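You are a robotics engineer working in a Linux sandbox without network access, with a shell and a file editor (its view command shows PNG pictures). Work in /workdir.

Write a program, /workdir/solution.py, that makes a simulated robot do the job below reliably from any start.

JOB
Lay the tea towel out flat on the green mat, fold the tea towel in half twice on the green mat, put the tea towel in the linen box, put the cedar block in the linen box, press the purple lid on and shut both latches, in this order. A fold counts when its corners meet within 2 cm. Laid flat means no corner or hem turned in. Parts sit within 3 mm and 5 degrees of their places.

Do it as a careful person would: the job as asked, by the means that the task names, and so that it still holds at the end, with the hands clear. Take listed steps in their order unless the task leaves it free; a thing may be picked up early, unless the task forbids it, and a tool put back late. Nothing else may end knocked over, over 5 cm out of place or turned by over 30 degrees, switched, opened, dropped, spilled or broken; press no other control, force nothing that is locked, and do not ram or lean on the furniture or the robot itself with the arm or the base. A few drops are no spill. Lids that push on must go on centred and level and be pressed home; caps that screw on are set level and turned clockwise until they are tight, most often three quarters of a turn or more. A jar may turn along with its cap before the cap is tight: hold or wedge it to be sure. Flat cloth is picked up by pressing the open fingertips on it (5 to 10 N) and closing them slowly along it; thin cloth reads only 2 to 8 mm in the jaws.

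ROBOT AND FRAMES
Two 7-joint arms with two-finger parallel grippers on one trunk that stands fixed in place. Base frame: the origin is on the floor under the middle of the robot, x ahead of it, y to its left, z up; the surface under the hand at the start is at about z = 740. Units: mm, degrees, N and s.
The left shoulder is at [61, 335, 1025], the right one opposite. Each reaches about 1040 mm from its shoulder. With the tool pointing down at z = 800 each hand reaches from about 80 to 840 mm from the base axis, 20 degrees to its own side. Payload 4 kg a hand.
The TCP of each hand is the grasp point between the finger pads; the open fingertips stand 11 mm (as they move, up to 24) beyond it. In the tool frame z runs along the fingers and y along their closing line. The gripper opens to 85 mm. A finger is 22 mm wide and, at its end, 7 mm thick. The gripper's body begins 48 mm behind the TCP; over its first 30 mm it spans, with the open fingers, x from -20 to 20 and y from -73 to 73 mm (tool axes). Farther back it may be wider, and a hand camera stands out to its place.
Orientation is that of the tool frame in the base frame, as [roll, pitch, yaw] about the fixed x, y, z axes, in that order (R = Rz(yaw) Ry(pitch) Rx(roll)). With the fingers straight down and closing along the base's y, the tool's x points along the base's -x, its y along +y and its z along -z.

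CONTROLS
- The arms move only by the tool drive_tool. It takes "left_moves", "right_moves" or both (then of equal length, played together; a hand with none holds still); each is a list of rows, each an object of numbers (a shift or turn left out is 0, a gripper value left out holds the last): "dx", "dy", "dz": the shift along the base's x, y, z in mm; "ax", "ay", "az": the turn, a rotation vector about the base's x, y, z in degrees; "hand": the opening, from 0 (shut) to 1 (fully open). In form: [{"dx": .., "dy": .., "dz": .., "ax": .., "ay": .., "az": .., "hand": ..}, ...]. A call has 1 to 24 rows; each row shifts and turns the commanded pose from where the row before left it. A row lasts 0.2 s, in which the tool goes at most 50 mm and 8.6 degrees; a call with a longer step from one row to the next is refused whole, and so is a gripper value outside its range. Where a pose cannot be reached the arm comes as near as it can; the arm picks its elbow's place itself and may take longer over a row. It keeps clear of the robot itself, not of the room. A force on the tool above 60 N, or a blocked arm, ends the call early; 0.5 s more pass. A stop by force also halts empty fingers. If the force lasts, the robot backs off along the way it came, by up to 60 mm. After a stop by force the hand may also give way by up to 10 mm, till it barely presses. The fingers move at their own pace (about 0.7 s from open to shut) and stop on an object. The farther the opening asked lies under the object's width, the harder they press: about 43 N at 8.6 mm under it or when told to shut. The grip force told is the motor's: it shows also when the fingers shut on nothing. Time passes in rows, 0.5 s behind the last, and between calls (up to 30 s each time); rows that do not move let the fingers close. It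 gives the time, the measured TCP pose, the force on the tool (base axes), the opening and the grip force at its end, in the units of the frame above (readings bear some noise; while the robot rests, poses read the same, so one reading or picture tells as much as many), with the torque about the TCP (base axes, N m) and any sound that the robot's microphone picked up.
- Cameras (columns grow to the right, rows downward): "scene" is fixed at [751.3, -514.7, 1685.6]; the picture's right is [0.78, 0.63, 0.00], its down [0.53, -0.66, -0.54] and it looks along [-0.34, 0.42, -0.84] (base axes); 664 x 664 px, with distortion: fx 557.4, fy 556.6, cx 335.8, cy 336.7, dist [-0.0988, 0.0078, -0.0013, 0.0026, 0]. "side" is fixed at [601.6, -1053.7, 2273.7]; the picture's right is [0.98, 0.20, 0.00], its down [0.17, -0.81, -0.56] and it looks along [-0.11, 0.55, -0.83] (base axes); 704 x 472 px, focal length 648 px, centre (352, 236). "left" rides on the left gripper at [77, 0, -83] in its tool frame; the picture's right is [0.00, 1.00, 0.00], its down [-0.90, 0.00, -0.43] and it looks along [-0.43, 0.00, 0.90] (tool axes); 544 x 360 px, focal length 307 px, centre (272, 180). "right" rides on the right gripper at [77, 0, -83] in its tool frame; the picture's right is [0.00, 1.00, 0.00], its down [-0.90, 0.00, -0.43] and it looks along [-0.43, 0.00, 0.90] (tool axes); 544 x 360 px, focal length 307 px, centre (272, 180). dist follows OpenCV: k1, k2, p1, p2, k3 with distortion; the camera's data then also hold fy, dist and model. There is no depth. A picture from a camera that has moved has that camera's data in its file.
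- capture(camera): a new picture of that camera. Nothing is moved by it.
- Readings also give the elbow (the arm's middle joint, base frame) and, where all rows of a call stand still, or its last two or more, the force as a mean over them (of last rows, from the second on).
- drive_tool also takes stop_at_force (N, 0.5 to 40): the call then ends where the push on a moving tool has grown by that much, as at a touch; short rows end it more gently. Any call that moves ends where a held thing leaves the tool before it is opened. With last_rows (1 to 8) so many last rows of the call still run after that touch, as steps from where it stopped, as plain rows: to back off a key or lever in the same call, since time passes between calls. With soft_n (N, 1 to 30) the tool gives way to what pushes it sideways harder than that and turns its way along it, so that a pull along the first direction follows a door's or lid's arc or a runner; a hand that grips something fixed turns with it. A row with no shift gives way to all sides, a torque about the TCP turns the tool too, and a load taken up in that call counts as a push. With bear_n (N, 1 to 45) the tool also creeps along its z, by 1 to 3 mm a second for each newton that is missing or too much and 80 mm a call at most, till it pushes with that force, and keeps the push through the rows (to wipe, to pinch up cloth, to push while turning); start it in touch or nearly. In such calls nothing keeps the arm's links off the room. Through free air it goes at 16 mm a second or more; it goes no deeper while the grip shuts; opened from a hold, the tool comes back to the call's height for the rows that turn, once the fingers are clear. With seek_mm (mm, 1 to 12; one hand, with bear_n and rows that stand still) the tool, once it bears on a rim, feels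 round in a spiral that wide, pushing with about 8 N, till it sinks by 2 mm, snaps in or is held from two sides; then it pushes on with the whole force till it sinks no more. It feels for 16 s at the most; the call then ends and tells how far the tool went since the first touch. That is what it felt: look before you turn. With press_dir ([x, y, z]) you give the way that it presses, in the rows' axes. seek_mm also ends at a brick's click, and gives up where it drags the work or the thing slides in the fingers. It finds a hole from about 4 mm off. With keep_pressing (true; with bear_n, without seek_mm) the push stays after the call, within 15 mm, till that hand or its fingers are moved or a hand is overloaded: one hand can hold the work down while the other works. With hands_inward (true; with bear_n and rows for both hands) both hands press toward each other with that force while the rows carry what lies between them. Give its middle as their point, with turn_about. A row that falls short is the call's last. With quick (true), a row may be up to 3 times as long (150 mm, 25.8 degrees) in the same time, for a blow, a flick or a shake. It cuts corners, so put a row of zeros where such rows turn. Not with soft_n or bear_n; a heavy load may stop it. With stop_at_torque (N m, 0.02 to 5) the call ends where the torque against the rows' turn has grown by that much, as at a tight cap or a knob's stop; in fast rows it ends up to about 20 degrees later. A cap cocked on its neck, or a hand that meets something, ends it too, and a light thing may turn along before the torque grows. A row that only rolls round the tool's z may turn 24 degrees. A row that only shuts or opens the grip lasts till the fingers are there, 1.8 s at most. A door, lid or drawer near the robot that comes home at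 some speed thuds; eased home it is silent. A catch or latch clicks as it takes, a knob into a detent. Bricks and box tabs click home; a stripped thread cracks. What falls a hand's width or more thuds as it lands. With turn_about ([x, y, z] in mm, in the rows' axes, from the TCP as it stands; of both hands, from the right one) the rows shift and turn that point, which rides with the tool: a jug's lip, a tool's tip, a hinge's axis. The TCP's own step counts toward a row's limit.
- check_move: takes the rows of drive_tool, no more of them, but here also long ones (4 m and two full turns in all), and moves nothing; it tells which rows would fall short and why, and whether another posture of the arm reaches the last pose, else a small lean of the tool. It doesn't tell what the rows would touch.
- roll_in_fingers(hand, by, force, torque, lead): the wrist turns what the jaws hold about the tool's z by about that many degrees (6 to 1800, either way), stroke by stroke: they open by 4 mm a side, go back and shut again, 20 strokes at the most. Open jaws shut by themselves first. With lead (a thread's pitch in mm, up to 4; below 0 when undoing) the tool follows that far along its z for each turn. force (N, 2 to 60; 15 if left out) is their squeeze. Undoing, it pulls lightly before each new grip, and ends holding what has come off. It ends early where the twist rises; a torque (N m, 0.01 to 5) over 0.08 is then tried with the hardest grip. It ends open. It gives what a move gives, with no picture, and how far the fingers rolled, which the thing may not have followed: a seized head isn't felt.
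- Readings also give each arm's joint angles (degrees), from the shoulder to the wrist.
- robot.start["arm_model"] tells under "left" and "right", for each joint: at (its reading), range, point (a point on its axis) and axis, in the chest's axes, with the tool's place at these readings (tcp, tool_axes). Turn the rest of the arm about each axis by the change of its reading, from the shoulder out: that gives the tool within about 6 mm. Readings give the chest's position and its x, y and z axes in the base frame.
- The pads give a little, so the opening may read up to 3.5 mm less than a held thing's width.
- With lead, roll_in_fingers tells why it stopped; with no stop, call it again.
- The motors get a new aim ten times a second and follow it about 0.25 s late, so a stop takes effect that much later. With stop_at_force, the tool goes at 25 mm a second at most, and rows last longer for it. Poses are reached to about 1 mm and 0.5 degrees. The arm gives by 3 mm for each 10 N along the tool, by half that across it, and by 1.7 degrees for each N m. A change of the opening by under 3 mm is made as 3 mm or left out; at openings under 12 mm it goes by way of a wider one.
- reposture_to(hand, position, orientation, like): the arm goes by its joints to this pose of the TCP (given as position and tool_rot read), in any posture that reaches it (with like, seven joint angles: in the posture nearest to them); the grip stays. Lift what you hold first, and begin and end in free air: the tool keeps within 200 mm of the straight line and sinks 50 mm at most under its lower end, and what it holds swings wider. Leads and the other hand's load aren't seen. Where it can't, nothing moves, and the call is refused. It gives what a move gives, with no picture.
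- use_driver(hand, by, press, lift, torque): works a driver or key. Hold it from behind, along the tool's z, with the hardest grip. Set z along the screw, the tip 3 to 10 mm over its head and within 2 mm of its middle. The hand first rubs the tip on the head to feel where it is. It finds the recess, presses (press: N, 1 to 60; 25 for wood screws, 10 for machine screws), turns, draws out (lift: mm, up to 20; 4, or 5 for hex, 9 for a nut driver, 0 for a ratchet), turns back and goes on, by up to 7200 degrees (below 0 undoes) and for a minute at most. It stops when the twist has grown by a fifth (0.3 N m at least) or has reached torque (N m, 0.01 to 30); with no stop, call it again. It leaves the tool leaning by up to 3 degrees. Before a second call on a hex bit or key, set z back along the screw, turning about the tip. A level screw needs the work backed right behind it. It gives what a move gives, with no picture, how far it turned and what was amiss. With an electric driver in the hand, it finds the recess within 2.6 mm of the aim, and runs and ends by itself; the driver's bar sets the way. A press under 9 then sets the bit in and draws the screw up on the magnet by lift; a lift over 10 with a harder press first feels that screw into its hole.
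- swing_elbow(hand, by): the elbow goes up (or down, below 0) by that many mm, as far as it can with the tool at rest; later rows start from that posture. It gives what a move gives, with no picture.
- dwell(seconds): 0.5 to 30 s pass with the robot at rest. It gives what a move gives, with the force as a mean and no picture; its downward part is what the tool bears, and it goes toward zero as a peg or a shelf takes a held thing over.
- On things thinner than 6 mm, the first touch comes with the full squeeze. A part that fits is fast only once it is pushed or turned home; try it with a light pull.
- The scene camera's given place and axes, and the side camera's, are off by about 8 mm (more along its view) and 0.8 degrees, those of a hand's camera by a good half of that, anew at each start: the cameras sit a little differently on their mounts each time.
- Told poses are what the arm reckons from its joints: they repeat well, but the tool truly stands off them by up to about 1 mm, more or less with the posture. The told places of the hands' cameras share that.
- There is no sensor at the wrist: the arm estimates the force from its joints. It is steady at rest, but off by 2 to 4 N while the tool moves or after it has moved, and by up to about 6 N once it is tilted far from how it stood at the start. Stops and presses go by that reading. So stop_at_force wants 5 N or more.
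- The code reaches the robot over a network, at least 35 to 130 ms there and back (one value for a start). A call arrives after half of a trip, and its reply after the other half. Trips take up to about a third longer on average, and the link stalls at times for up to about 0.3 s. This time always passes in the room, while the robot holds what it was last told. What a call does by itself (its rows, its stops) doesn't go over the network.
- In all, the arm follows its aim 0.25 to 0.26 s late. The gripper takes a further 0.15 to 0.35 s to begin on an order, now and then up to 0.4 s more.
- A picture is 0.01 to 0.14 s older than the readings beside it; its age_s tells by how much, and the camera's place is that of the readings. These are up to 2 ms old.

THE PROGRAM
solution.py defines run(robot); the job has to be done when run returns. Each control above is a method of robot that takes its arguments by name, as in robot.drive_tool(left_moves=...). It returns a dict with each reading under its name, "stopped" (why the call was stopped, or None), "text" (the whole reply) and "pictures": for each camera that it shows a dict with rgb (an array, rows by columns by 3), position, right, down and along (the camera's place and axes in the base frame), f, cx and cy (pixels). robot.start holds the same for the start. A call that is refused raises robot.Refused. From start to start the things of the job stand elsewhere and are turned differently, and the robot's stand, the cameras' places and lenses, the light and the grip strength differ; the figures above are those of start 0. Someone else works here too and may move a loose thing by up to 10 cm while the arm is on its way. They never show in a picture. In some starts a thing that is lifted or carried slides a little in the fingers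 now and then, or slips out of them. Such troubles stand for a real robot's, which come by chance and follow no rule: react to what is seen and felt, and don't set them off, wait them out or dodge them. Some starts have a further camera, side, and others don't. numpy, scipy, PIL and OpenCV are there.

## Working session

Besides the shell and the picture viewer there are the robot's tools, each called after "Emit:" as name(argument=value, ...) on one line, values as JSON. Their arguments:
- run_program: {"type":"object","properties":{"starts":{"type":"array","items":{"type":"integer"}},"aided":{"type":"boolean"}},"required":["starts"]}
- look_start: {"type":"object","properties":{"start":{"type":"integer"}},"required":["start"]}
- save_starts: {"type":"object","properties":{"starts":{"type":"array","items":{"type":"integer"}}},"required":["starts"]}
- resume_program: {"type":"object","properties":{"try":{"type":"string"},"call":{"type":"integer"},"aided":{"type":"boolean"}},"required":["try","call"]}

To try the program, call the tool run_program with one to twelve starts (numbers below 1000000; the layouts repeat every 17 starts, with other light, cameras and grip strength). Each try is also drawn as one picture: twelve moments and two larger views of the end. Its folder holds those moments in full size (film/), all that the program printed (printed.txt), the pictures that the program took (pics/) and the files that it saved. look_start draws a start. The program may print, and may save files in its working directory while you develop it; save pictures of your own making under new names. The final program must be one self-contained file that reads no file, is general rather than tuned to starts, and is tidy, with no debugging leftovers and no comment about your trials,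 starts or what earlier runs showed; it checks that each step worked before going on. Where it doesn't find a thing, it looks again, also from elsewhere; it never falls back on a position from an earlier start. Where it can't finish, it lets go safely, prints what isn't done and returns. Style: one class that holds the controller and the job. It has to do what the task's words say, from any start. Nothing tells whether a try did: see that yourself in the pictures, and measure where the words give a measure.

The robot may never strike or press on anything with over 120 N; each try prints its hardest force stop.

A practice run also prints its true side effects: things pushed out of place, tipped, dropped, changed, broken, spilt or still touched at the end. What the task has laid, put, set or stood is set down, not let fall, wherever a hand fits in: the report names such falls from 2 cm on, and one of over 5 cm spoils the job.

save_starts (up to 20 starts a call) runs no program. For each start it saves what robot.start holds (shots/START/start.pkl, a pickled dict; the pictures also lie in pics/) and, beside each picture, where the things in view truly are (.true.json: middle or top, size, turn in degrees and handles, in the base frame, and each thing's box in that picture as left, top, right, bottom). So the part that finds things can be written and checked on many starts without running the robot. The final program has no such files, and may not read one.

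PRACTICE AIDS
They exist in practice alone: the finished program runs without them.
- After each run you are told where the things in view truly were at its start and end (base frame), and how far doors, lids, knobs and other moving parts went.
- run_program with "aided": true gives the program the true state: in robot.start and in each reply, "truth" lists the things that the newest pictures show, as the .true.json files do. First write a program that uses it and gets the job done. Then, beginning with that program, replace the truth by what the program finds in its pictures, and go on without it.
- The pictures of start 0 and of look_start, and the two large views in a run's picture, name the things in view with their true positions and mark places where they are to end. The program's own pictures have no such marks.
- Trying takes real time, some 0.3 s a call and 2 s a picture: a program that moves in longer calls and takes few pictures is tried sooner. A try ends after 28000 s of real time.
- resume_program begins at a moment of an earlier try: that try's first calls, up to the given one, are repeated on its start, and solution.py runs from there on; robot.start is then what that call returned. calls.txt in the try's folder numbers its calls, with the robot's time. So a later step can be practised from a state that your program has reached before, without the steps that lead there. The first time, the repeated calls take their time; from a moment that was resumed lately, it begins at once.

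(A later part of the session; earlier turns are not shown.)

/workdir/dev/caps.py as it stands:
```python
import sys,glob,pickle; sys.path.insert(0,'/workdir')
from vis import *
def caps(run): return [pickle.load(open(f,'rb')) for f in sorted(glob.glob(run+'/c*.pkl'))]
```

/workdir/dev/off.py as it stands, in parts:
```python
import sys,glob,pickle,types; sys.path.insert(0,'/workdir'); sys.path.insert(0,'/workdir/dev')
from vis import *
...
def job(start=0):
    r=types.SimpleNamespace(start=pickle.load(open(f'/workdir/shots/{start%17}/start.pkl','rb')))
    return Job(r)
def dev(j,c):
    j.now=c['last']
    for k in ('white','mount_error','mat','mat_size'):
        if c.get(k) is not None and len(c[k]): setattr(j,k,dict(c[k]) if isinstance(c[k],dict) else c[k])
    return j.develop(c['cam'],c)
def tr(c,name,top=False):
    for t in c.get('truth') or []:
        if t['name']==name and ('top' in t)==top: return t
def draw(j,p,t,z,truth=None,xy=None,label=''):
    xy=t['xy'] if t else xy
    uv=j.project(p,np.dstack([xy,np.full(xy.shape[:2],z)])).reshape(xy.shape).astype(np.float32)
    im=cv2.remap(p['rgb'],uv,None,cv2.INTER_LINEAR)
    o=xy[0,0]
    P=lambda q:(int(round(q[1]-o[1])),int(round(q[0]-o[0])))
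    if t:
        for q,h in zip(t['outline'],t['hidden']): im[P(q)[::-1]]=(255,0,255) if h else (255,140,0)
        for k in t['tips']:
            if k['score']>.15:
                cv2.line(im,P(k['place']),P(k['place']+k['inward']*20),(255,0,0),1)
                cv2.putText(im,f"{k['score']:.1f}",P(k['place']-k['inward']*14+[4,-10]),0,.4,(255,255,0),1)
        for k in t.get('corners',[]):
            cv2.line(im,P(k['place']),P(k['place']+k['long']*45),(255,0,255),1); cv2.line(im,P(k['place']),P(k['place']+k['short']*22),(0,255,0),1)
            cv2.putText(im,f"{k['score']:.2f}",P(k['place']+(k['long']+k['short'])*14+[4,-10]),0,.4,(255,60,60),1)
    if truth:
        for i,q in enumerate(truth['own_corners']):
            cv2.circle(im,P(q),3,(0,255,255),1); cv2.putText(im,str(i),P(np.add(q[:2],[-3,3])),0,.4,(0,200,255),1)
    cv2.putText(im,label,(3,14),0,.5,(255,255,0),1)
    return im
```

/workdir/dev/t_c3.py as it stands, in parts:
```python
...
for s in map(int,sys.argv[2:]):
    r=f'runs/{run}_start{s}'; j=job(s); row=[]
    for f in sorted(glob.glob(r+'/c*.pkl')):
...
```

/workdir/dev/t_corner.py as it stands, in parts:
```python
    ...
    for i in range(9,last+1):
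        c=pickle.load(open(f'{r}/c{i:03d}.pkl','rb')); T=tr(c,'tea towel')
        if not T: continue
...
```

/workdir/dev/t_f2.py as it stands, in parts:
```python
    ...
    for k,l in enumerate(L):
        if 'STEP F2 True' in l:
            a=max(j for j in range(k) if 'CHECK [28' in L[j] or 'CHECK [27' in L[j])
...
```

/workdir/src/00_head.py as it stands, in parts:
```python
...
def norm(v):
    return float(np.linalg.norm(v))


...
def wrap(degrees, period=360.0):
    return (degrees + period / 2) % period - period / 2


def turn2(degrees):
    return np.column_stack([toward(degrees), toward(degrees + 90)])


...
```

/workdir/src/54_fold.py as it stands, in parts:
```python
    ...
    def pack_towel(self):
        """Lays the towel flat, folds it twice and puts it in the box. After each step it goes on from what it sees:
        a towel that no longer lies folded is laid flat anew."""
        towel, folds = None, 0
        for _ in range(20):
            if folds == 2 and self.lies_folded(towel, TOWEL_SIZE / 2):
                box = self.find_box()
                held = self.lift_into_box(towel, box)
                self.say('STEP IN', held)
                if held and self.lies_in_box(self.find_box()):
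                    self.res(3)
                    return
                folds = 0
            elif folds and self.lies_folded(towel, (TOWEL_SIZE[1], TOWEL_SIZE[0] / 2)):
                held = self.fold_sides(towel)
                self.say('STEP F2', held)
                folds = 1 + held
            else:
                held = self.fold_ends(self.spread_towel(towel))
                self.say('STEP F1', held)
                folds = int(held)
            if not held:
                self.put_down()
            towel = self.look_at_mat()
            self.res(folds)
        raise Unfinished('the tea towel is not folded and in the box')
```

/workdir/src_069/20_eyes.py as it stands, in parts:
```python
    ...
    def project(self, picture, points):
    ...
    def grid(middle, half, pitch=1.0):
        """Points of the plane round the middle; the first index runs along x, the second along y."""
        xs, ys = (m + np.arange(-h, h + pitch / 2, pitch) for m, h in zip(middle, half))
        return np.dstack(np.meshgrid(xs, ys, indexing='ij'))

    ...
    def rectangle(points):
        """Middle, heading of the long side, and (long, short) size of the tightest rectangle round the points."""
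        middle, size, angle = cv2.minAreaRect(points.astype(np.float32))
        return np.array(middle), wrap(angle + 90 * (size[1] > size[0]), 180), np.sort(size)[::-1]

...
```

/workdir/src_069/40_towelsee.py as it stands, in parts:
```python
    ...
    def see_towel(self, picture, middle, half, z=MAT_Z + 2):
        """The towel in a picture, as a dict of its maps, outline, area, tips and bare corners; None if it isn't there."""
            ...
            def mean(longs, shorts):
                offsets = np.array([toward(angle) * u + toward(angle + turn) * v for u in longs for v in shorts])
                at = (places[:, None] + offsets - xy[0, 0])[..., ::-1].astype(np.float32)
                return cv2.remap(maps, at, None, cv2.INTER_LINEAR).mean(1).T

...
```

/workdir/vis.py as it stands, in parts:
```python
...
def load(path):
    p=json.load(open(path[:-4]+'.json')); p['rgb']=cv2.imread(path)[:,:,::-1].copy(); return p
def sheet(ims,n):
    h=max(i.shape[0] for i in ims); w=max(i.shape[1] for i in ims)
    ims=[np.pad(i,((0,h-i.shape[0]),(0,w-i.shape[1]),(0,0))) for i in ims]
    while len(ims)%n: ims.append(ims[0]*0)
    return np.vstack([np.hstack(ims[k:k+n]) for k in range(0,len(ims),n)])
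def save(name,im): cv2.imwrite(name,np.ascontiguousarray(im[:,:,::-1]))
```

View /workdir/v/a.png

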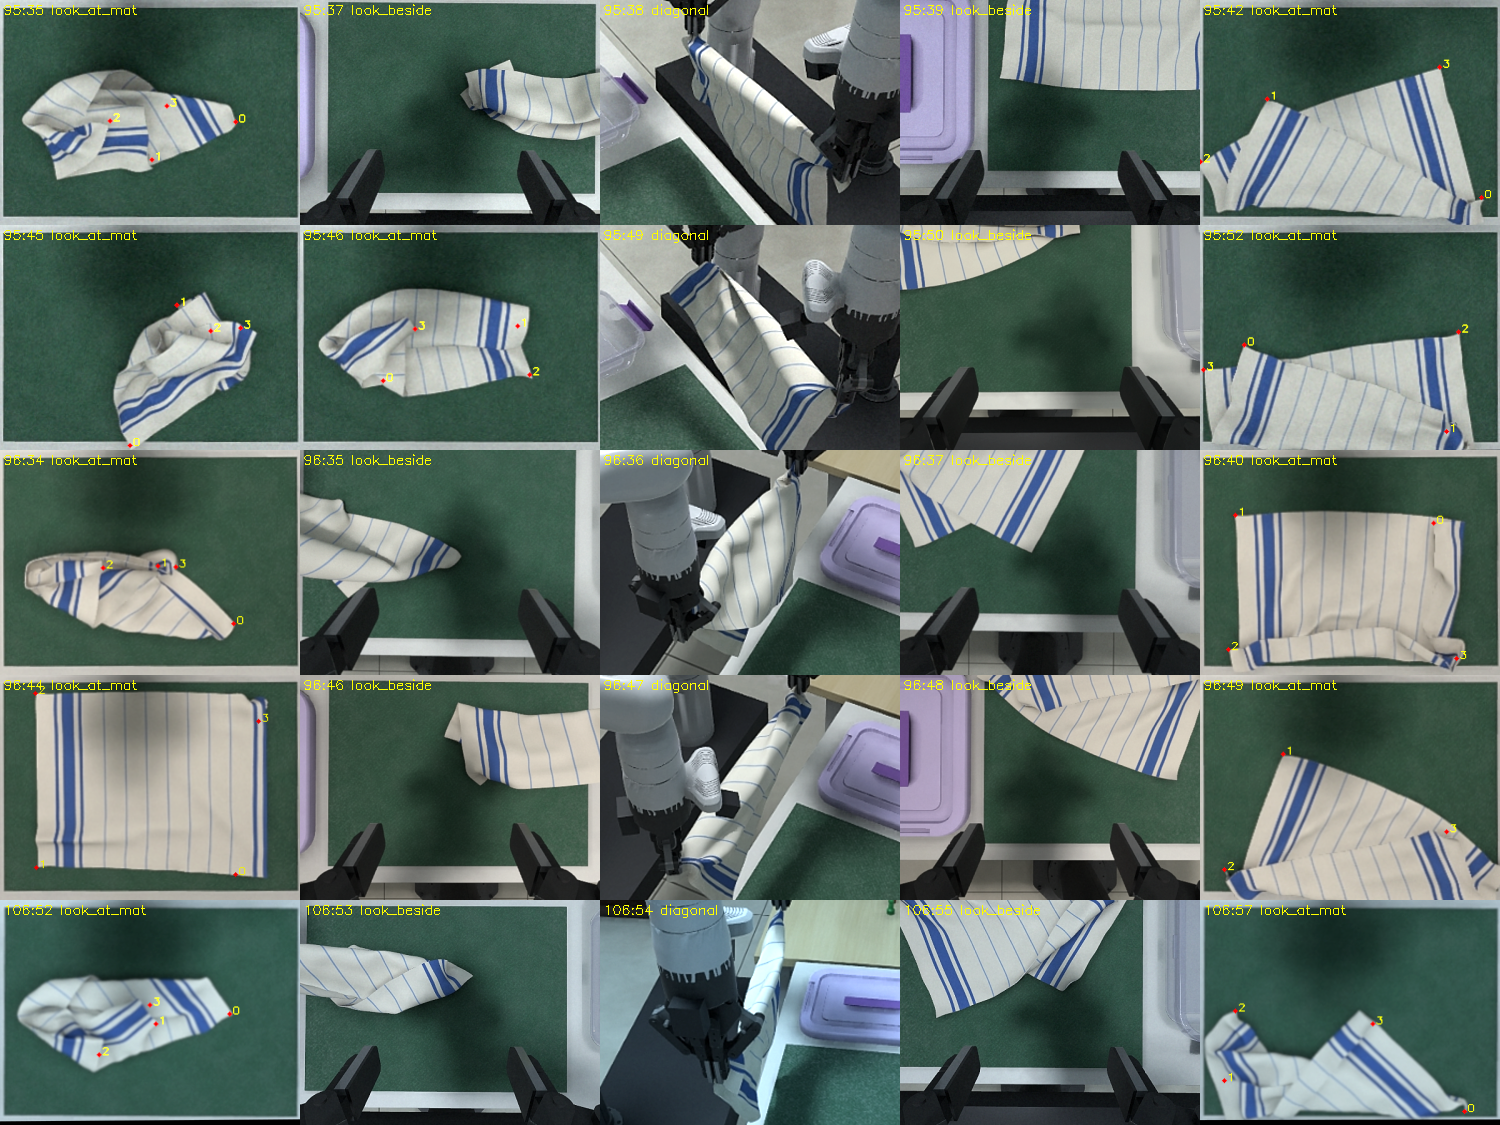

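```bash
cd /workdir; cat > dev/t_unf.py <<'E'
import sys,glob,re,ast,numpy as np
cap=lambda l: np.array(ast.literal_eval(re.search(r'\[\[.*\]\]',l).group(0)))
for run in sys.argv[1:]:
  for d in sorted(glob.glob(f'runs/{run}_start*'),key=lambda d:int(d.split('start')[1])):
    L=open(d+'/log.txt').read().split('\n'); n=0
    for k,l in enumerate(L):
        if '] train' not in l: continue
        n+=1; e=next((j for j in range(k,len(L)) if 'look_at_mat' in L[j]),len(L)-1); seg=L[k:e+1]
        b=max(j for j in range(k) if 'look_at_mat' in L[j] or '] heap' in L[j]); kind='C' if any('] corner' in x and not x.endswith('None') for x in L[b:k]) else 'T'
        def held(l):
            try: c=cap(l)
            except: return '?'
            return c
        lb=[x for x in seg if 'look_beside' in x]; dg=[x for x in seg if 'diagonal' in x]
        s=f"{run} {d.split('start')[1]:>3} #{n} {kind} {'L' if 'right look_beside' in ''.join(lb[:1]) else 'R'}"
        try:
            c=cap(lb[0]); h=int(c[:,2].argmax()); s+=f' hold{h} z{c[h,2]} cap{lb[0].split()[3]}'
            if dg: c=cap(dg[0]); s+=' diag z'+str((c[:,2]-740).tolist()).replace(' ','')
            en=[x for x in seg if '] ends' in x]
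            if en: s+=' ends '+''.join('C' if t=='True' else 'T' for t in re.findall('True|False',en[0]))
            s+=' PUT' if any('put down' in x for x in seg) else ''
            s+=' -> open '+L[e].split()[-2]+(' frame' if 'frame' in L[e+1] else '')+' cap'+L[e].split()[3]
        except Exception as x: s+=' ?'
        if n>1 or 'frame' not in s: print(s)
        else: print(s[:14],'ok',end=' | ')
E
python3 dev/t_unf.py 059 061 069 070
```

```text
059   1 #1 C L ok | 059   2 #1 C L ok | 059   2 #2 C L hold0 z932 cap32 diag z[290,264,195,289] ends CT -> open 0.5 cap37
059   2 #3 C R hold1 z929 cap39 diag z[112,289,115,299] ends CT -> open 0.8 frame cap44
059   3 #1 C L ok | 059   5 #1 C L ok | 059   5 #2 C L hold1 z917 cap38 diag z[99,276,196,279] ends CT -> open 0.9 frame cap43
059   7 #1 C L ok | 059   8 #1 C L ok | 059   9 #1 C L ok | 059   9 #2 C R hold2 z917 cap44 diag z[273,140,279,135] ends TTT -> open 0.8 frame cap48
059  11 #1 C L ok | 059  11 #2 C L hold3 z921 cap27 diag z[92,297,105,281] ends CT -> open 0.8 frame cap32
059  12 #1 C L ok | 059  14 #1 C L ok | 059  14 #2 C L hold0 z914 cap39 diag z[274,284,151,75] ends  PUT -> open 0.7 frame cap42
059  22 #1 C L ok | 059  33 #1 C L ok | 059  33 #2 T R hold1 z942 cap48 PUT -> open 0.2 cap49
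059  33 #3 T R hold0 z917 cap50 diag z[278,175,285,99] ends CT -> open 0.9 frame cap55
061  70 #1 C L ok | 061  70 #2 C L hold2 z933 cap51 PUT -> open 0.2 cap52
061  71 #1 C L ok | 061  71 #2 C L hold2 z917 cap50 PUT -> open 0.2 cap51
061  71 #3 T L hold2 z860 cap52 diag z[117,196,213,283] ends CT -> open 0.4 cap57
061  72 #1 C L ok | 061  73 #1 C L ok | 061  74 #1 C L ok | 061  75 #1 C L ok | 061  76 #1 C L ok | 061  76 #2 C L hold2 z922 cap31 diag z[283,275,280,200] ends T -> open 0.8 frame cap35
061  77 #1 C L ok | 061  77 #2 T L hold2 z937 cap42 diag z[315,110,309,140] ends CT -> open 0.7 frame cap47
061  78 #1 C L hold0 z930 cap12 diag z[285,226,156,80] ends  PUT -> open 0.7 cap15
061  78 #2 C L hold3 z918 cap17 diag z[92,270,165,276] ends CT -> open 0.8 frame cap22
061  79 #1 C L ok | 061  80 #1 C L ok | 061  81 #1 C L hold0 z924 cap14 diag z[286,189,193,91] ends  PUT -> open 0.6 cap17
061  81 #2 C R hold2 z915 cap19 diag z[317,97,275,206] ends CT -> open 0.8 frame cap24
069  83 #1 C L ok | 069  84 #1 C L hold2 z886 cap12 diag z[293,91,251,145] ends  PUT -> open 0.5 cap15
069  84 #2 C L hold1 z916 cap17 diag z[129,278,111,307] ends CT -> open 0.9 frame cap22
069  84 #3 C L hold0 z926 cap52 PUT -> open 0.3 cap53
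069  84 #4 T L hold0 z852 cap54 PUT -> open 0.2 cap55
069  85 #1 C L ok | 069  86 #1 C L ok | 069  87 #1 C L ok | 069  88 #1 C L ok | 069  89 #1 C L ok | 069  90 #1 C L ok | 069  90 #2 C L hold3 z928 cap46 diag z[74,281,90,284] ends CT -> open 0.8 frame cap51
069  91 #1 C L ok | 069  92 #1 C L ok | 069  93 #1 C L ok | 069  94 #1 C L ok | 069  94 #2 C L hold2 z882 cap40 diag z[284,162,239,121] ends CT -> open 0.4 cap45
069  94 #3 C L hold1 z911 cap47 diag z[209,271,194,160] ends CTT -> open 0.5 cap52
070  95 #1 C L ok | 070  95 #2 C R hold2 z897 cap37 diag z[142,142,226,271] ends CT -> open 0.6 cap42
070  95 #3 C L hold3 z915 cap44 PUT -> open 0.3 cap45
070  95 #4 C L hold1 z930 cap48 diag z[221,282,129,237] ends T -> open 0.6 cap52
070  96 #1 C L ok | 070  96 #2 T L hold3 z928 cap35 diag z[95,298,102,287] ends CT -> open 0.7 frame cap40
070  96 #3 C R hold2 z917 cap46 diag z[262,79,278,231] ends  PUT -> open 0.6 cap49
070  96 #4 C R hold1 z916 cap51 diag z[188,276,121,235] ends CTT -> open 0.5 cap56
070  97 #1 C L ok | 070  98 #1 C L ok | 070  98 #2 C L hold1 z916 cap42 diag z[105,277,107,300] ends CT -> open 0.8 frame cap47
070  99 #1 C L ok | 070 100 #1 C L hold0 z910 cap12 diag z[270,129,302,194] ends  PUT -> open 0.4 cap15
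070 100 #2 C L hold2 z911 cap17 diag z[288,190,270,114] ends  PUT -> open 0.4 cap20
070 100 #3 C L hold3 z918 cap23 diag z[115,299,93,277] ends CT -> open 0.4 cap28
070 100 #4 C R hold1 z918 cap30 diag z[109,281,109,307] ends CT -> open 0.9 frame cap35
070 100 #5 C L hold3 z918 cap43 diag z[116,286,143,278] ends CT -> open 0.8 frame cap48
070 101 #1 C L ok | 070 101 #2 C R hold2 z920 cap49 diag z[258,102,280,130] ends CT -> open 0.8 frame cap54
070 102 #1 C L ok | 070 103 #1 C L ok | 070 104 #1 C R ok | 070 104 #2 C R hold2 z923 cap23 diag z[338,110,284,118] ends CT -> open 0.8 frame cap28
070 104 #3 C L hold3 z918 cap72 diag z[81,275,90,281] ends CT -> open 0.8 frame cap77
070 105 #1 C L ok | 070 105 #2 C L hold0 z917 cap36 diag z[277,110,275,145] ends CT -> open 0.9 frame cap41
070 106 #1 C L hold0 z918 cap12 diag z[280,212,174,93] ends  PUT -> open 0.7 cap15
070 106 #2 C R hold2 z918 cap17 diag z[149,78,278,247] ends  PUT -> open 0.7 cap20
070 106 #3 C L hold0 z919 cap22 diag z[279,117,299,110] ends CT -> open 0.8 frame cap27
070 106 #4 T L hold0 z954 cap53 diag z[313,119,263,86] ends T -> open 0.4 cap57
```

```bash
cd /workdir; cat > dev/t_par.py <<'E'
import sys,glob,re,ast,numpy as np
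cap=lambda l: np.array(ast.literal_eval(re.search(r'\[\[.*\]\]',l).group(0)))
for run in sys.argv[1:]:
  for d in sorted(glob.glob(f'runs/{run}_start*'),key=lambda d:int(d.split('start')[1])):
    L=open(d+'/log.txt').read().split('\n'); out=[]
    for k,l in enumerate(L):
        if '] train' in l: out.append('U')
        if '] KIND' in l: out.append('T')
        if '] IRON' in l: out.append('i')
        if 'STAND short' in l: out.append('s%s%.0f'%(l.split()[4][0],float(l.split()[5])))
        if 'STEP FLAT' in l: out.append('FLAT')
        if 'RES1' in l or 'RES2' in l: out.append(l.split()[2][3]+':%d'%max(ast.literal_eval(l[l.index('[',3):])))
        if 'LAYER LEFT' in l: out.append('miss')
        if '] frame' in l and 'gaps' in l:
            sh=float(re.search(r'share ([\d.]+)',l).group(1))
            if sh<95: continue
            c=cap(L[k-1]); m=c.mean(0); fr=int(np.argmax((c[:,0]-m[0])/276-(c[:,1]-m[1])/394)); fl=int(np.argmax((c[:,0]-m[0])/276+(c[:,1]-m[1])/394))
            g=ast.literal_eval(l[l.index('gaps')+5:]); out.append('%s(%d,%d,%d,%d z%d,%d)'%('G' if fr%2==0 else 'B',*np.round(g),c[fl,2]-744,c[fr,2]-744))
    print(run,d.split('start')[1],*out)
E
python3 dev/t_par.py 061 069 070
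```

```text
061 70 U T G(1,2,0,1 z16,5) T T G(0,1,2,1 z12,4) sl6 sr3 i G(0,1,2,1 z11,4) sl6 sr4 FLAT 1:12 2:28 U
061 71 U T G(0,2,2,2 z13,14) sl3 sr4 FLAT 1:8 2:17 miss miss miss 2:55 U U
061 72 U T G(0,2,2,0 z3,0) sl3 sr3 FLAT 1:4 2:16 miss
061 73 U T G(1,6,1,0 z4,17) i G(1,13,1,0 z0,17) T B(11,0,1,2 z0,13) i B(6,0,0,4 z0,13) T G(1,3,1,1 z4,19) sl4 sr7 i G(0,3,1,0 z4,17) sl4 sr11 T B(4,1,1,1 z0,13) sl0 sr8 i i B(2,1,1,0 z0,12) B(1,0,1,1 z0,13) sl1 sr8 T G(1,0,1,2 z17,18)
061 74 U T G(2,0,2,0 z2,7) sl3 sr5 FLAT 1:8 2:13 miss
061 75 U T G(2,4,1,2 z10,5) G(0,4,1,2 z10,6) T B(13,3,1,1 z16,18) i B(15,2,1,0 z13,18) T G(0,17,2,2 z7,0) i G(0,14,3,2 z0,0) T T G(1,17,3,4 z0,0) i G(1,23,1,2 z0,0) T B(13,3,3,3 z15,1)
061 76 U T G(1,0,2,0 z0,7) G(1,0,2,1 z0,8) sl1 sr4 FLAT U T B(0,2,2,0 z7,11) sl4 sr5 FLAT 1:27 2:49
061 77 U T G(0,2,1,0 z2,9) sl5 sr4 FLAT 1:5 2:12 2:88 U
061 78 U U T B(0,2,1,0 z2,11) T G(0,2,0,1 z19,2) sl14 sr0 i G(2,0,0,2 z16,4) G(0,0,0,1 z16,4) sl14 sr2 T B(16,7,0,0 z3,9) i i B(16,6,1,1 z2,9)
061 79 U T G(2,3,1,0 z0,11) sl7 sr4 i G(2,6,2,0 z0,10) T T G(1,2,1,1 z0,10) sl4 sr3 FLAT 1:4 2:18 miss
061 80 U T G(2,2,2,2 z0,0) sl3 sr1 FLAT 1:4 2:8 miss
061 81 U U T B(2,2,2,0 z5,18) sl6 sr8 i B(2,1,2,0 z5,18) sl4 sr12 T G(1,1,1,0 z11,10) sl3 sr3 i G(1,2,1,1 z11,10) sl5 sr5
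069 83 U T G(0,12,2,1 z0,15) i G(1,12,2,1 z0,14) T B(5,2,2,0 z12,14) i B(2,2,1,0 z12,14) sr5 T G(0,0,2,2 z6,14) sr4 FLAT 1:9 2:17
069 84 U U T B(1,2,1,1 z7,13) sr10 T G(1,2,2,1 z13,6) G(2,2,2,4 z13,6) sr2 FLAT 1:20 2:19 miss U U
069 85 U T G(0,3,0,4 z0,9) G(0,5,1,2 z0,6) i G(0,4,1,2 z0,6) T B(1,1,0,0 z0,9) sr4 FLAT 1:5 2:15
069 86 U T G(2,7,0,2 z21,5) i G(2,1,0,1 z11,5) sr2 FLAT 1:11 2:20
069 87 U T G(1,3,1,2 z0,6) T B(0,1,2,0 z5,14) sr9 T G(1,2,2,0 z0,8) sr2 FLAT 1:5 2:16
069 88 U T G(1,2,4,0 z2,15) sr1 FLAT 1:9 2:13
069 89 U T G(3,1,2,2 z0,8) sr3 FLAT 1:8 2:20
069 90 U T G(0,13,1,1 z0,15) i G(0,14,2,1 z0,15) T B(4,2,2,3 z0,15) B(4,0,2,2 z2,14) sr4 FLAT 1:30 miss miss miss 1:57 U T B(2,2,4,1 z6,14) sr12
069 91 U T G(3,3,2,4 z10,3) G(3,2,2,3 z10,3) sr2 FLAT 1:15 2:14
069 92 U T G(1,4,0,1 z17,10) sr3 FLAT 1:23 2:23
069 93 U T G(2,3,1,1 z0,7) sr0 FLAT 1:5 2:12
069 94 U T G(1,3,1,1 z0,9) sr3 FLAT 1:3 2:16 miss U U
070 95 U T G(1,7,1,2 z14,8) i G(1,1,1,2 z4,8) sr0 sl4 FLAT 1:13 2:27 U U U
070 96 U T G(1,2,1,2 z6,9) sr2 sl7 FLAT 1:12 2:71 U T U U
070 97 U T G(1,0,2,0 z14,13) sr5 sl4 FLAT 1:6 2:19
070 98 U T G(2,1,1,1 z0,11) G(2,1,0,1 z0,10) sr5 sl1 FLAT 1:7 miss miss 2:31 U T T G(0,6,2,2 z20,13) i G(1,4,2,2 z16,13) G(1,4,2,2 z16,8) sr4 T B(7,2,1,0 z1,12) i B(10,1,1,4 z2,12) T G(2,12,2,1 z21,15) i G(1,2,2,1 z26,13) sr5 sl17
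070 99 U T G(1,14,2,2 z0,0) i G(0,12,2,0 z0,1) T B(5,0,1,0 z2,1) i B(1,0,0,1 z2,1) B(2,1,1,0 z3,2) sr3 sl3 FLAT 1:13 miss 2:31
070 100 U U U U T miss miss miss U T B(1,0,2,5 z9,0) i B(1,2,2,1 z8,0) sr3 sl3 FLAT 1:13 2:17
070 101 U T G(1,14,2,16 z0,11) i i G(0,3,1,5 z0,11) T B(13,2,5,4 z8,0) i i B(2,2,3,3 z8,0) sr4 T G(1,11,1,11 z0,16) i i G(0,13,2,6 z0,14) T B(4,2,17,2 z15,0) i B(5,2,16,2 z12,0) T G(2,12,2,14 z0,12) i i G(1,12,1,15 z0,11) T B(4,2,14,1 z10,0) i B(4,2,24,1 z10,0) U T B(13,0,16,2 z7,0)
070 102 U T G(0,1,0,1 z15,12) sr2 sl4 FLAT 1:12 2:14
070 103 U T G(1,1,2,1 z11,14) sr4 sl5 FLAT 1:12 2:15
070 104 U T U T B(2,1,1,1 z6,11) sr6 T G(2,8,7,4 z1,0) i i G(2,7,1,4 z0,0) T B(3,3,2,2 z4,15) sr4 T G(3,6,0,4 z2,2) i G(2,4,1,3 z0,2) T B(1,0,1,1 z5,11) sr6 sl1 FLAT 1:7 miss miss miss 1:66 U
070 105 U T G(0,0,1,1 z1,7) sr5 sl4 FLAT 1:10 2:16 U T G(1,7,1,1 z1,13) i G(1,12,0,0 z0,13) T B(5,2,8,1 z0,1) i i B(2,1,6,0 z0,1) T G(1,2,2,2 z12,16) G(1,2,0,2 z12,10) sr3 sl4 FLAT 1:19 2:11 miss
070 106 U U U T G(3,1,0,0 z0,4) G(1,2,1,1 z0,3) sr1 sl1 FLAT 1:6 2:23 miss U
```

```bash
cd /workdir; cat > dev/t_chk.py <<'E'
import sys,re,ast; sys.path.insert(0,'/workdir/dev')
from off import *
ims=[]
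for run in sys.argv[1:]:
  for d in sorted(glob.glob(f'runs/{run}_start*'),key=lambda d:int(d.split('start')[1])):
    L=open(d+'/log.txt').read().split('\n'); s=int(d.split('start')[1])
    for k,l in enumerate(L):
        if 'STEP F2 True' not in l: continue
        i=int([l for l in L[k:] if 'look_at_mat' in l][0].split()[3]); c=pickle.load(open(f'{d}/c{i:03d}.pkl','rb')); j=job(s); p=dev(j,c)
        t=j.see_towel(p,j.mat[:2],(230,290)); m,a,size=j.rectangle(t['outline']); C=np.array(tr(c,'tea towel')['own_corners']); D=np.linalg.norm(C[:,None]-C,axis=2).max(); D2=np.linalg.norm(C[:,None,:2]-C[:,:2],axis=2).max()
        a=wrap(a-90,180); o=(t['outline']-m)@turn2(a); ymax=o[:,1].max()
        w=[np.ptp(o[np.abs(o[:,1]-(ymax-y))<3][:,0]) for y in (15,40,100,170)]
        x0=o[np.abs(o[:,1]-(ymax-15))<3][:,0].min(); ends=[o[np.abs(o[:,0]-(x0+x))<3][:,1].max()-ymax for x in (8,25,60,110)]
        r3=[x for x in L[k:] if 'RES3' in x or 'RES2' in x][1:2]; r3=max(ast.literal_eval(r3[0][r3[0].index('[',3):])) if r3 and 'RES3' in r3[0] else 0
        print(run,s,'size',size.round().astype(int),'fill %.1f'%(100*t['area']/np.prod(size)),'ang %.0f'%a,'w',np.round(w).astype(int),'ends',np.round(ends).astype(int),'=> 3D %.0f 2D %.0f box %.0f'%(D,D2,r3))
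        xy=j.grid(C[:,:2].mean(0)+[25,-25],(60,60),.5); im=draw(j,p,None,750,None,xy).copy(); im=np.clip(im*(200/np.percentile(im,92)),0,255).astype(np.uint8)
        for q,P in enumerate(C):
            u=((P[:2]-xy[0,0])/.5)[::-1].astype(int); cv2.circle(im,tuple(map(int,u)),2,(255,0,0),-1)
        cv2.putText(im,f'{s}: {D:.0f}',(3,230),0,.5,(255,255,0),1); ims.append(im)
ims+=[ims[0]*0]*(-len(ims)%7); save('v/a.png',sheet(ims,7))
E
python3 dev/t_chk.py 061 069 070
```

```text
061 70 size [208 144] fill 93.1 ang 4 w [143 142 140 137] ends [-10   0  -2  -3] => 3D 28 2D 27 box 0
061 71 size [203 145] fill 97.6 ang 0 w [143 141 141 140] ends [-2  0  0  0] => 3D 17 2D 10 box 0
061 72 size [204 144] fill 96.6 ang 2 w [142 143 143 140] ends [-2  0  0 -1] => 3D 17 2D 15 box 190
061 74 size [208 145] fill 96.6 ang -3 w [143 140 143 143] ends [-3 -4 -2 -1] => 3D 13 2D 8 box 188
061 76 size [205 145] fill 92.0 ang -13 w [140 143 137 140] ends [ 0 -2  0 -2] => 3D 49 2D 49 box 0
061 77 size [203 142] fill 99.1 ang 0 w [141 141 140 140] ends [-2 -1 -1  0] => 3D 13 2D 6 box 0
061 79 size [204 147] fill 96.9 ang 1 w [144 146 144 142] ends [-1 -1 -1 -1] => 3D 18 2D 9 box 31
061 80 size [204 145] fill 97.9 ang 0 w [144 144 143 141] ends [-3 -2 -2 -1] => 3D 8 2D 5 box 165
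069 83 size [204 144] fill 98.0 ang 0 w [143 143 143 141] ends [-3 -2 -2 -1] => 3D 17 2D 7 box 13
069 84 size [206 144] fill 96.2 ang 1 w [142 140 140 143] ends [-2 -2 -1 -2] => 3D 19 2D 14 box 0
069 85 size [207 147] fill 96.3 ang -1 w [145 146 143 143] ends [-6 -3 -5 -1] => 3D 15 2D 15 box 18
069 86 size [205 144] fill 96.6 ang 2 w [142 141 140 141] ends [-3  0 -1 -1] => 3D 20 2D 16 box 12
069 87 size [207 145] fill 96.9 ang -0 w [143 143 143 144] ends [-7 -5 -5 -2] => 3D 17 2D 8 box 47
069 88 size [202 143] fill 98.6 ang 1 w [142 143 141 140] ends [-2 -2 -1 -1] => 3D 13 2D 6 box 16
069 89 size [207 148] fill 96.1 ang -1 w [145 145 144 145] ends [-4 -5 -3 -1] => 3D 20 2D 14 box 15
069 91 size [211 146] fill 96.2 ang -3 w [143 144 144 145] ends [-4 -4 -4 -1] => 3D 14 2D 10 box 22
069 92 size [206 141] fill 95.7 ang 2 w [140 138 140 136] ends [-2  0 -1 -4] => 3D 23 2D 17 box 15
069 93 size [205 144] fill 98.1 ang 0 w [144 143 141 141] ends [-3 -3 -1  0] => 3D 12 2D 7 box 16
069 94 size [202 143] fill 98.0 ang 1 w [142 142 141 140] ends [-3 -3 -1  0] => 3D 17 2D 8 box 0
070 95 size [207 156] fill 91.9 ang -1 w [143 143 148 153] ends [ 0 -1 -1 -2] => 3D 28 2D 26 box 0
070 96 size [207 140] fill 90.2 ang -11 w [130 139 132 125] ends [-5 -4 -3 -1] => 3D 72 2D 72 box 0
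070 97 size [204 145] fill 96.5 ang 0 w [145 142 141 141] ends [-2 -2 -2  0] => 3D 19 2D 15 box 19
070 98 size [217 144] fill 90.4 ang -9 w [128 133 136 141] ends [-17  -1  -1  -2] => 3D 31 2D 29 box 0
070 99 size [205 151] fill 95.7 ang 0 w [149 149 149 144] ends [-6 -4 -2 -2] => 3D 31 2D 31 box 35
070 100 size [207 147] fill 94.2 ang -2 w [137 139 141 143] ends [-2 -1 -4  0] => 3D 17 2D 17 box 0
070 102 size [206 144] fill 97.3 ang 0 w [144 143 140 141] ends [-3 -2 -2 -1] => 3D 14 2D 11 box 23
070 103 size [204 144] fill 97.6 ang -1 w [141 141 141 142] ends [-3 -2 -1  0] => 3D 15 2D 6 box 11
070 105 size [210 145] fill 94.8 ang -4 w [142 142 140 143] ends [-9 -6 -5 -3] => 3D 16 2D 14 box 0
070 105 size [204 143] fill 97.0 ang 0 w [143 141 139 139] ends [-3 -4 -2 -1] => 3D 11 2D 7 box 0
070 106 size [205 144] fill 97.7 ang -1 w [144 143 142 141] ends [-4 -2 -3 -1] => 3D 23 2D 22 box 0
```

View /workdir/v/a.png

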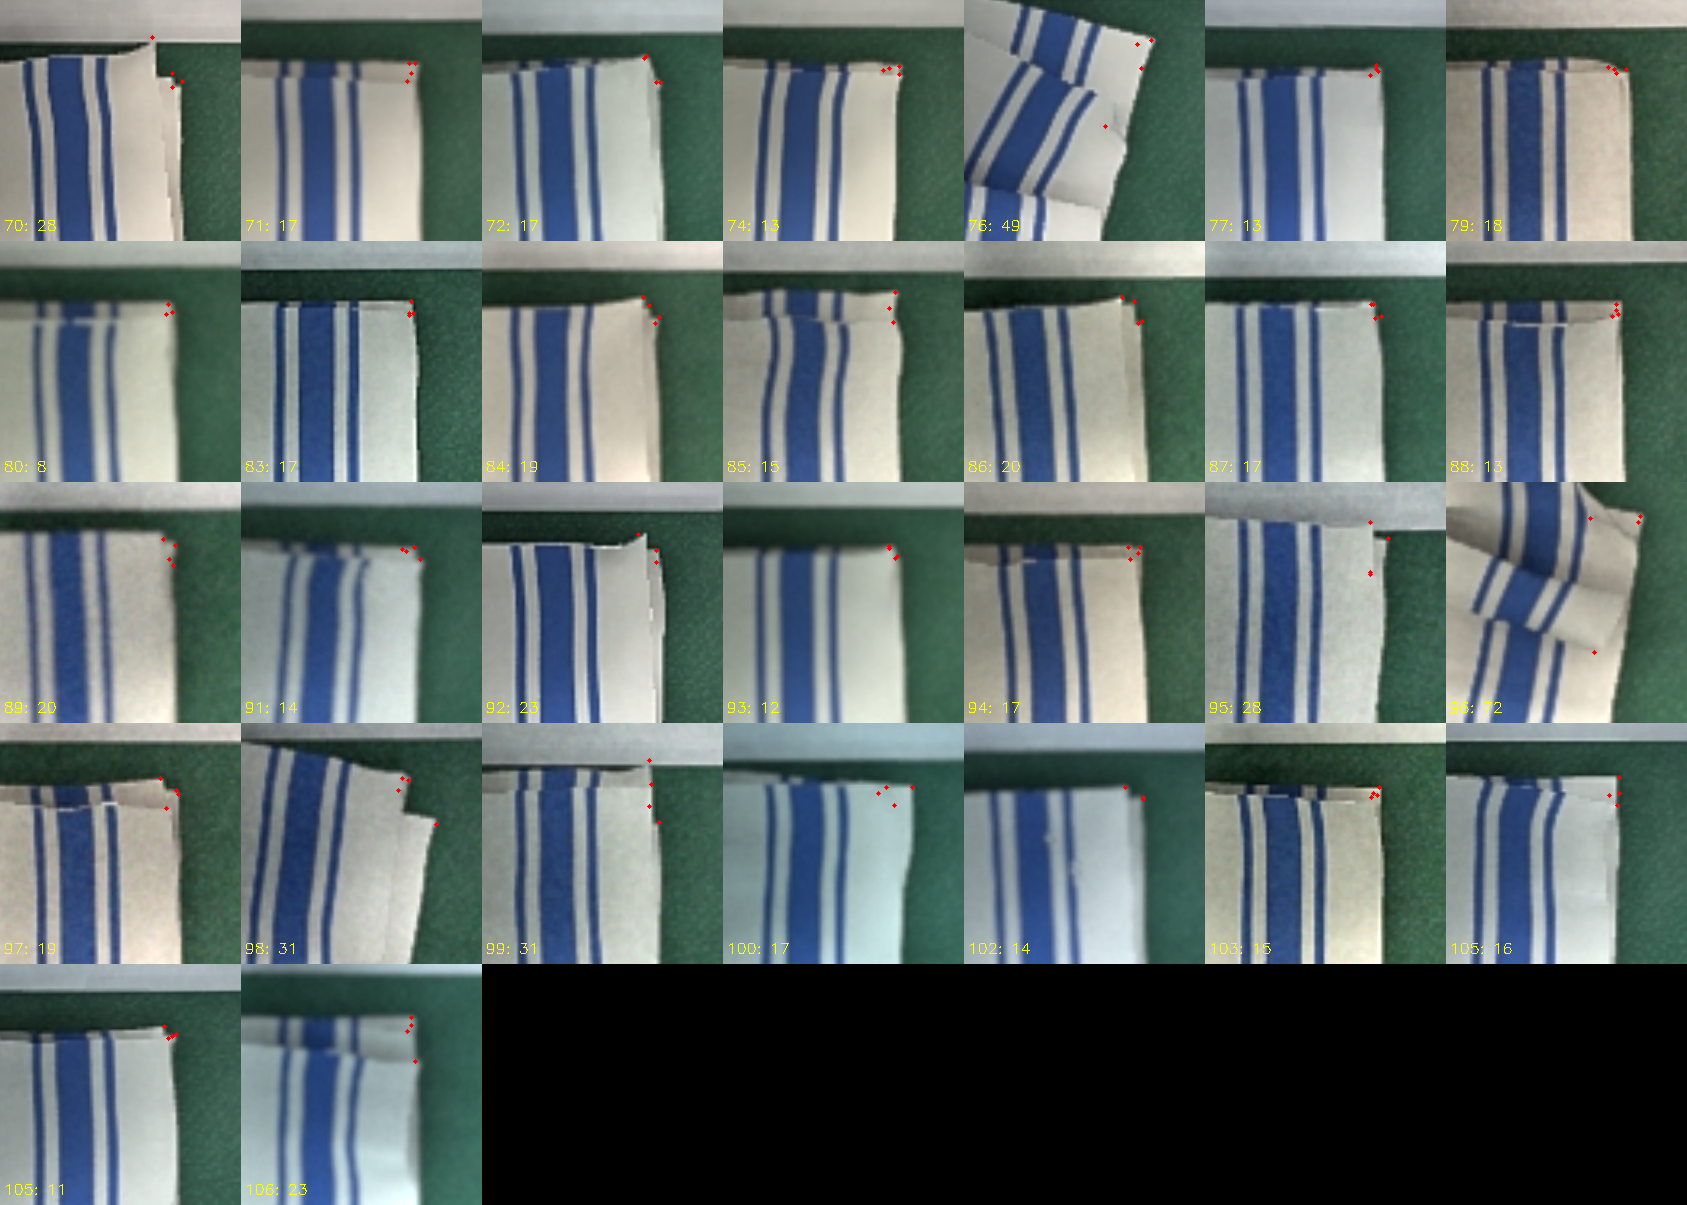

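```bash
cd /workdir; cat > dev/t_cov.py <<'E'
import sys,glob,re,ast,numpy as np
cap=lambda l: np.array(ast.literal_eval(re.search(r'\[\[.*\]\]',l).group(0)))
for run in sys.argv[1:]:
  for d in sorted(glob.glob(f'runs/{run}_start*'),key=lambda d:int(d.split('start')[1])):
    L=open(d+'/log.txt').read().split('\n'); ks=[k for k,l in enumerate(L) if '] swept L' in l and re.search(r'R \[\d+,-?\d+,\d+,-1[78]\d,-[23]\d',l)]
    for k in ks[:1] if run<'066' else ks:
        seg=L[k:k+9]; sw=ast.literal_eval(re.search(r'L (\[[^]]*\])',L[k]).group(1)); w=re.findall(r'w=([\d.]+) g=(\d+)',L[k])
        c0=cap([l for l in L[:k] if re.search(r'cap .*\[\[',l)][-1]); c=[cap(l) for l in seg if 'layer_left' in l][:1]
        if not c: print(run,d.split('start')[1],'no look',w); continue
        o=np.argsort(c0[:,2]); r3=[x for x in L[k:k+25] if 'RES3' in x]; r3=max(ast.literal_eval(r3[0][r3[0].index('[',3):])) if r3 else 0
        print(run,d.split('start')[1].rjust(3),'padx-corner',(sw[0]-c0[o,0]).tolist(),'y',(c0[o,1]-sw[1]-25).tolist(),'lifted z',(c[0][o,2]-744).tolist(),'dx',(c[0][o,0]-c0[o,0]).tolist(),'w',*[a for a,b in w],'cov',*[l.split()[-1] for l in seg if 'covered' in l],'box',round(r3))
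E
python3 dev/t_cov.py 061 066 067 068 069 070 2>&1 | cut -c1-200
```

```text
061  71 padx-corner [7, 12, 12, 3] y [11, 13, 10, 9] lifted z [0, 56, 59, 86] dx [31, 1, 0, 7] w 7.4 11.3 cov 1140 148 box 0
061  72 padx-corner [-2, -2, 11, 10] y [12, 14, 7, 6] lifted z [0, 60, 80, 88] dx [46, 6, 20, 9] w 6.4 7.1 cov 627 644 box 0
061  74 padx-corner [8, 9, 10, 6] y [3, 6, 11, 11] lifted z [0, 17, 61, 68] dx [33, 28, -5, 4] w 6.0 8.1 cov 1333 347 box 0
061  77 padx-corner [8, 9, 11, 6] y [10, 9, 9, 6] lifted z [54, 63, 64, 86] dx [23, 1, 0, 12] w 4.0 7.6 cov 205 6 box 0
061  79 padx-corner [3, 5, 5, 6] y [4, 9, 3, 0] lifted z [2, 58, 88, 79] dx [39, 3, 4, 8] w 5.6 6.8 cov 809 530 box 31
061  80 padx-corner [6, 6, 5, 10] y [10, 10, 7, 8] lifted z [14, 56, 87, 71] dx [29, 4, 9, 2] w 10.1 7.1 cov 969 1 box 165
Traceback (most recent call last):
  File "/workdir/dev/t_cov.py", line 8, in <module>
    c0=cap([l for l in L[:k] if re.search(r'cap .*\[\[',l)][-1]); c=[cap(l) for l in seg if 'layer_left' in l][:1]
                                                                     ~~~^^^
  File "/workdir/dev/t_cov.py", line 2, in <lambda>
    cap=lambda l: np.array(ast.literal_eval(re.search(r'\[\[.*\]\]',l).group(0)))
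                                            ^^^^^^^^^^^^^^^^^^^^^^^^^^^^^^^^
AttributeError: 'NoneType' object has no attribute 'group'
```

```bash
cd /workdir; python3 dev/t_cov.py 069 070 2>&1 | cut -c1-200
```

```text
069  83 padx-corner [12, 13, 19, 13] y [18, 20, 19, 18] lifted z [49, 57, 67, 68] dx [1, -1, 1, -2] w 13.6 8.4 cov 8 228 box 13
069  84 padx-corner [8, 17, 11, 21] y [24, 21, 26, 18] lifted z [9, 62, 61, 94] dx [36, 5, 4, 17] w 6.5 8.7 cov 1018 428 box 0
069  85 padx-corner [8, 15, 23, 8] y [16, 14, 17, 16] lifted z [53, 56, 60, 68] dx [0, -1, 0, 0] w 11.6 12.7 cov 0 292 box 18
069  86 padx-corner [10, 11, 21, 23] y [21, 23, 19, 13] lifted z [54, 58, 64, 78] dx [1, 0, 2, 7] w 8.5 9.2 cov 2 232 box 12
069  87 padx-corner [12, 13, 19, 19] y [17, 20, 15, 16] lifted z [44, 61, 63, 65] dx [19, -2, -2, 3] w 9.9 8.4 cov 1 228 box 47
069  88 padx-corner [17, 15, 14, 20] y [19, 20, 17, 19] lifted z [51, 55, 63, 62] dx [4, 0, -2, -3] w 8.4 2.0 cov 0 345 box 16
069  89 padx-corner [4, 7, 14, 17] y [22, 20, 23, 17] lifted z [52, 53, 63, 71] dx [8, -1, -2, 7] w 7.4 10.5 cov 31 442 box 15
069  91 padx-corner [20, 21, 22, 16] y [14, 12, 18, 21] lifted z [52, 57, 67, 74] dx [-2, -2, -5, -6] w 7.7 2.4 cov 0 72 box 22
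069  92 padx-corner [9, 9, 15, 23] y [19, 19, 19, 10] lifted z [51, 57, 60, 67] dx [7, 0, 1, 14] w 7.6 7.6 cov 0 322 box 15
069  93 padx-corner [17, 16, 22, 21] y [21, 20, 17, 17] lifted z [53, 57, 63, 65] dx [5, -3, -4, -2] w 8.3 8.3 cov 0 153 box 16
069  94 padx-corner [16, 19, 19, 13] y [19, 20, 14, 15] lifted z [49, 59, 64, 67] dx [2, 1, -2, -3] w 11.5 7.9 cov 697 box 0
070  97 padx-corner [25, 23, 31, 16] y [20, 21, 12, 15] lifted z [56, 58, 66, 66] dx [3, -3, 0, -3] w 10.4 3.6 cov 4 417 box 19
070  99 padx-corner [11, 34, 3, 22] y [15, 15, 20, 16] lifted z [59, 73, 68, 76] dx [0, 2, 2, 6] w 7.9 13.5 cov 21 192 box 35
070 102 padx-corner [18, 19, 24, 24] y [25, 25, 16, 16] lifted z [42, 67, 66, 70] dx [17, 5, 5, 8] w 7.2 9.2 cov 3 370 box 23
070 103 padx-corner [26, 25, 29, 24] y [19, 21, 22, 18] lifted z [41, 56, 61, 67] dx [10, -7, -6, -4] w 7.5 12.5 cov 2 408 box 11
070 105 padx-corner [26, 27, 31, 25] y [19, 21, 15, 17] lifted z [55, 63, 70, 73] dx [-1, -1, 1, 0] w 8.1 7.8 cov 0 515 box 0
070 106 padx-corner [25, 29, 7, 22] y [17, 17, 19, 15] lifted z [51, 58, 71, 65] dx [-1, -2, -8, -3] w 10.4 13.2 cov 8 509 box 0
```

```bash
cd /workdir; for x in 069:87 069:83 069:85 069:89 069:91 070:102 070:103 070:97; do r=${x%:*}; s=${x#*:}; echo "$x $(awk '/STEP F2/{f=1} f&&/cap .*(layer_left|over|look_at )/{print $4, $6, $7} /RES3/{exit}' runs/${r}_start$s/log.txt | tr '\n' '|')"; done
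```

```text
069:87 42 look_at [[301,72,749],[302,69,744],[295,68,759],[295,67,758]]|45 layer_left [[299,-11,805],[321,3,788],[298,-8,809],[293,-10,807]]|46 layer_left [[299,-11,805],[321,3,788],[298,-8,809],[293,-10,807]]|47 over [[308,-256,1004],[326,-279,995],[310,-254,1007],[309,-249,1004]]|48 look_at [[579,-262,744],[572,-303,747],[578,-265,749],[583,-257,747]]|49 look_at [[579,-262,744],[572,-303,747],[578,-265,749],[583,-257,747]]|
069:83 50 look_at [[254,60,746],[255,58,744],[254,58,761],[248,59,749]]|53 layer_left [[253,-21,801],[256,-20,793],[252,-19,812],[249,-21,811]]|54 layer_left [[253,-21,801],[256,-20,793],[252,-19,812],[249,-21,811]]|55 over [[263,-304,1001],[265,-307,992],[264,-299,1012],[262,-298,1009]]|56 look_at [[521,-302,746],[520,-305,744],[531,-307,751],[533,-302,744]]|57 look_at [[521,-302,746],[520,-305,744],[531,-307,751],[533,-302,744]]|
069:85 39 look_at [[241,61,749],[256,60,750],[249,58,747],[256,60,747]]|42 layer_left [[241,-16,804],[256,-17,812],[248,-19,800],[256,-18,797]]|43 layer_left [[241,-16,804],[256,-17,812],[248,-19,800],[256,-18,797]]|44 over [[263,-296,999],[262,-308,1012],[261,-304,999],[263,-311,998]]|45 look_at [[522,-295,751],[523,-304,752],[528,-306,745],[531,-310,745]]|46 look_at [[522,-295,751],[523,-304,752],[528,-306,745],[531,-310,745]]|
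069:89 33 look_at [[255,68,747],[258,70,744],[245,65,759],[248,71,753]]|36 layer_left [[254,-13,797],[266,-14,796],[252,-11,815],[246,-12,807]]|37 layer_left [[254,-13,797],[266,-14,796],[252,-11,815],[246,-12,807]]|38 over [[263,-262,998],[263,-275,997],[264,-258,1015],[263,-254,1007]]|39 look_at [[531,-263,745],[528,-273,744],[528,-267,752],[529,-260,751]]|40 look_at [[531,-263,745],[528,-273,744],[528,-267,752],[529,-260,751]]|
069:91 37 look_at [[255,58,745],[256,60,744],[260,67,755],[254,64,747]]|40 layer_left [[253,-13,801],[254,-13,796],[254,-12,818],[249,-13,811]]|41 layer_left [[253,-13,801],[254,-13,796],[254,-12,818],[249,-13,811]]|42 over [[263,-297,999],[263,-300,994],[263,-295,1016],[262,-291,1007]]|43 look_at [[512,-297,746],[513,-299,744],[528,-304,759],[524,-294,748]]|44 look_at [[512,-297,746],[513,-299,744],[528,-304,759],[524,-294,748]]|
070:102 34 look_at [[255,61,746],[256,61,745],[250,52,754],[250,52,749]]|37 layer_left [[260,-20,811],[273,-13,786],[258,-19,814],[255,-22,810]]|38 layer_left [[260,-20,811],[273,-12,786],[258,-19,814],[255,-22,810]]|39 over [[259,-309,1008],[271,-326,989],[259,-306,1010],[257,-305,1006]]|40 look_at [[511,-308,759],[529,-317,747],[520,-311,757],[520,-306,753]]|41 look_at [[511,-308,759],[529,-317,747],[520,-311,757],[520,-306,753]]|
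070:103 34 look_at [[308,73,745],[307,71,744],[309,70,759],[304,74,750]]|37 layer_left [[301,-4,800],[317,2,785],[305,-2,811],[298,-3,805]]|38 layer_left [[301,-4,800],[317,2,785],[306,-2,811],[299,-3,805]]|39 over [[311,-248,994],[319,-266,985],[312,-250,1007],[311,-244,1000]]|40 look_at [[577,-248,745],[579,-253,744],[577,-251,749],[577,-243,747]]|41 look_at [[577,-248,745],[579,-253,744],[577,-251,749],[577,-243,747]]|
070:97 34 look_at [[257,73,747],[255,72,744],[264,67,760],[249,64,750]]|37 layer_left [[254,-7,802],[258,-9,800],[261,-6,810],[249,-6,810]]|38 layer_left [[254,-8,802],[258,-9,800],[261,-6,810],[249,-6,810]]|39 over [[263,-245,997],[262,-247,995],[263,-250,1007],[263,-241,1003]]|40 look_at [[531,-242,745],[532,-249,744],[530,-256,751],[527,-238,747]]|41 look_at [[531,-242,745],[532,-249,744],[530,-256,751],[527,-238,747]]|
```

```bash
cd /workdir; cat > dev/t_c2.py <<'E'
import sys,re; sys.path.insert(0,'/workdir/dev')
from off import *
# t_c2.py W H half ncols run:start:cap ... : raw pictures cropped round the true corners
W,half,n=map(int,sys.argv[1:4]); ims=[]
for a in sys.argv[4:]:
  run,s,caps=a.split(':'); s=int(s); r=glob.glob(f'runs/{run}_start{s}')[0]; j=job(s)
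  for i in map(int,caps.split(',')):
    c=pickle.load(open(f'{r}/c{i:03d}.pkl','rb')); p=dev(j,c); C=np.array(tr(c,'tea towel')['own_corners'],float); uv=j.project(p,C); u,v=uv.mean(0).astype(int)
    b=np.pad(c['rgb'],((400,400),(400,400),(0,0))); im=b[v+400-half:v+400+half,u+400-half:u+400+half]; k=W/2/half
    im=cv2.resize(im,(W,W),interpolation=cv2.INTER_CUBIC); im=np.clip(im*(200/max(1,np.percentile(im,92))),0,255).astype(np.uint8)
    for q,P in enumerate((uv-[u-half,v-half])*k): cv2.circle(im,tuple(map(int,P)),2,(255,0,0),-1); cv2.putText(im,str(q),(int(P[0])+4,int(P[1])),0,.35,(255,255,0),1)
    cv2.putText(im,f"{s}:{i}",(3,14),0,.45,(255,255,0),1); ims.append(im)
ims+=[ims[0]*0]*(-len(ims)%n); save('v/a.png',sheet(ims,n))
E
python3 dev/t_c2.py 260 70 6 069:87:45,47,49 069:83:53,55,57 070:102:37,39,41 069:89:36,38,40 070:103:37,39,41 069:91:40,42,44
```

```text
(no output)
```

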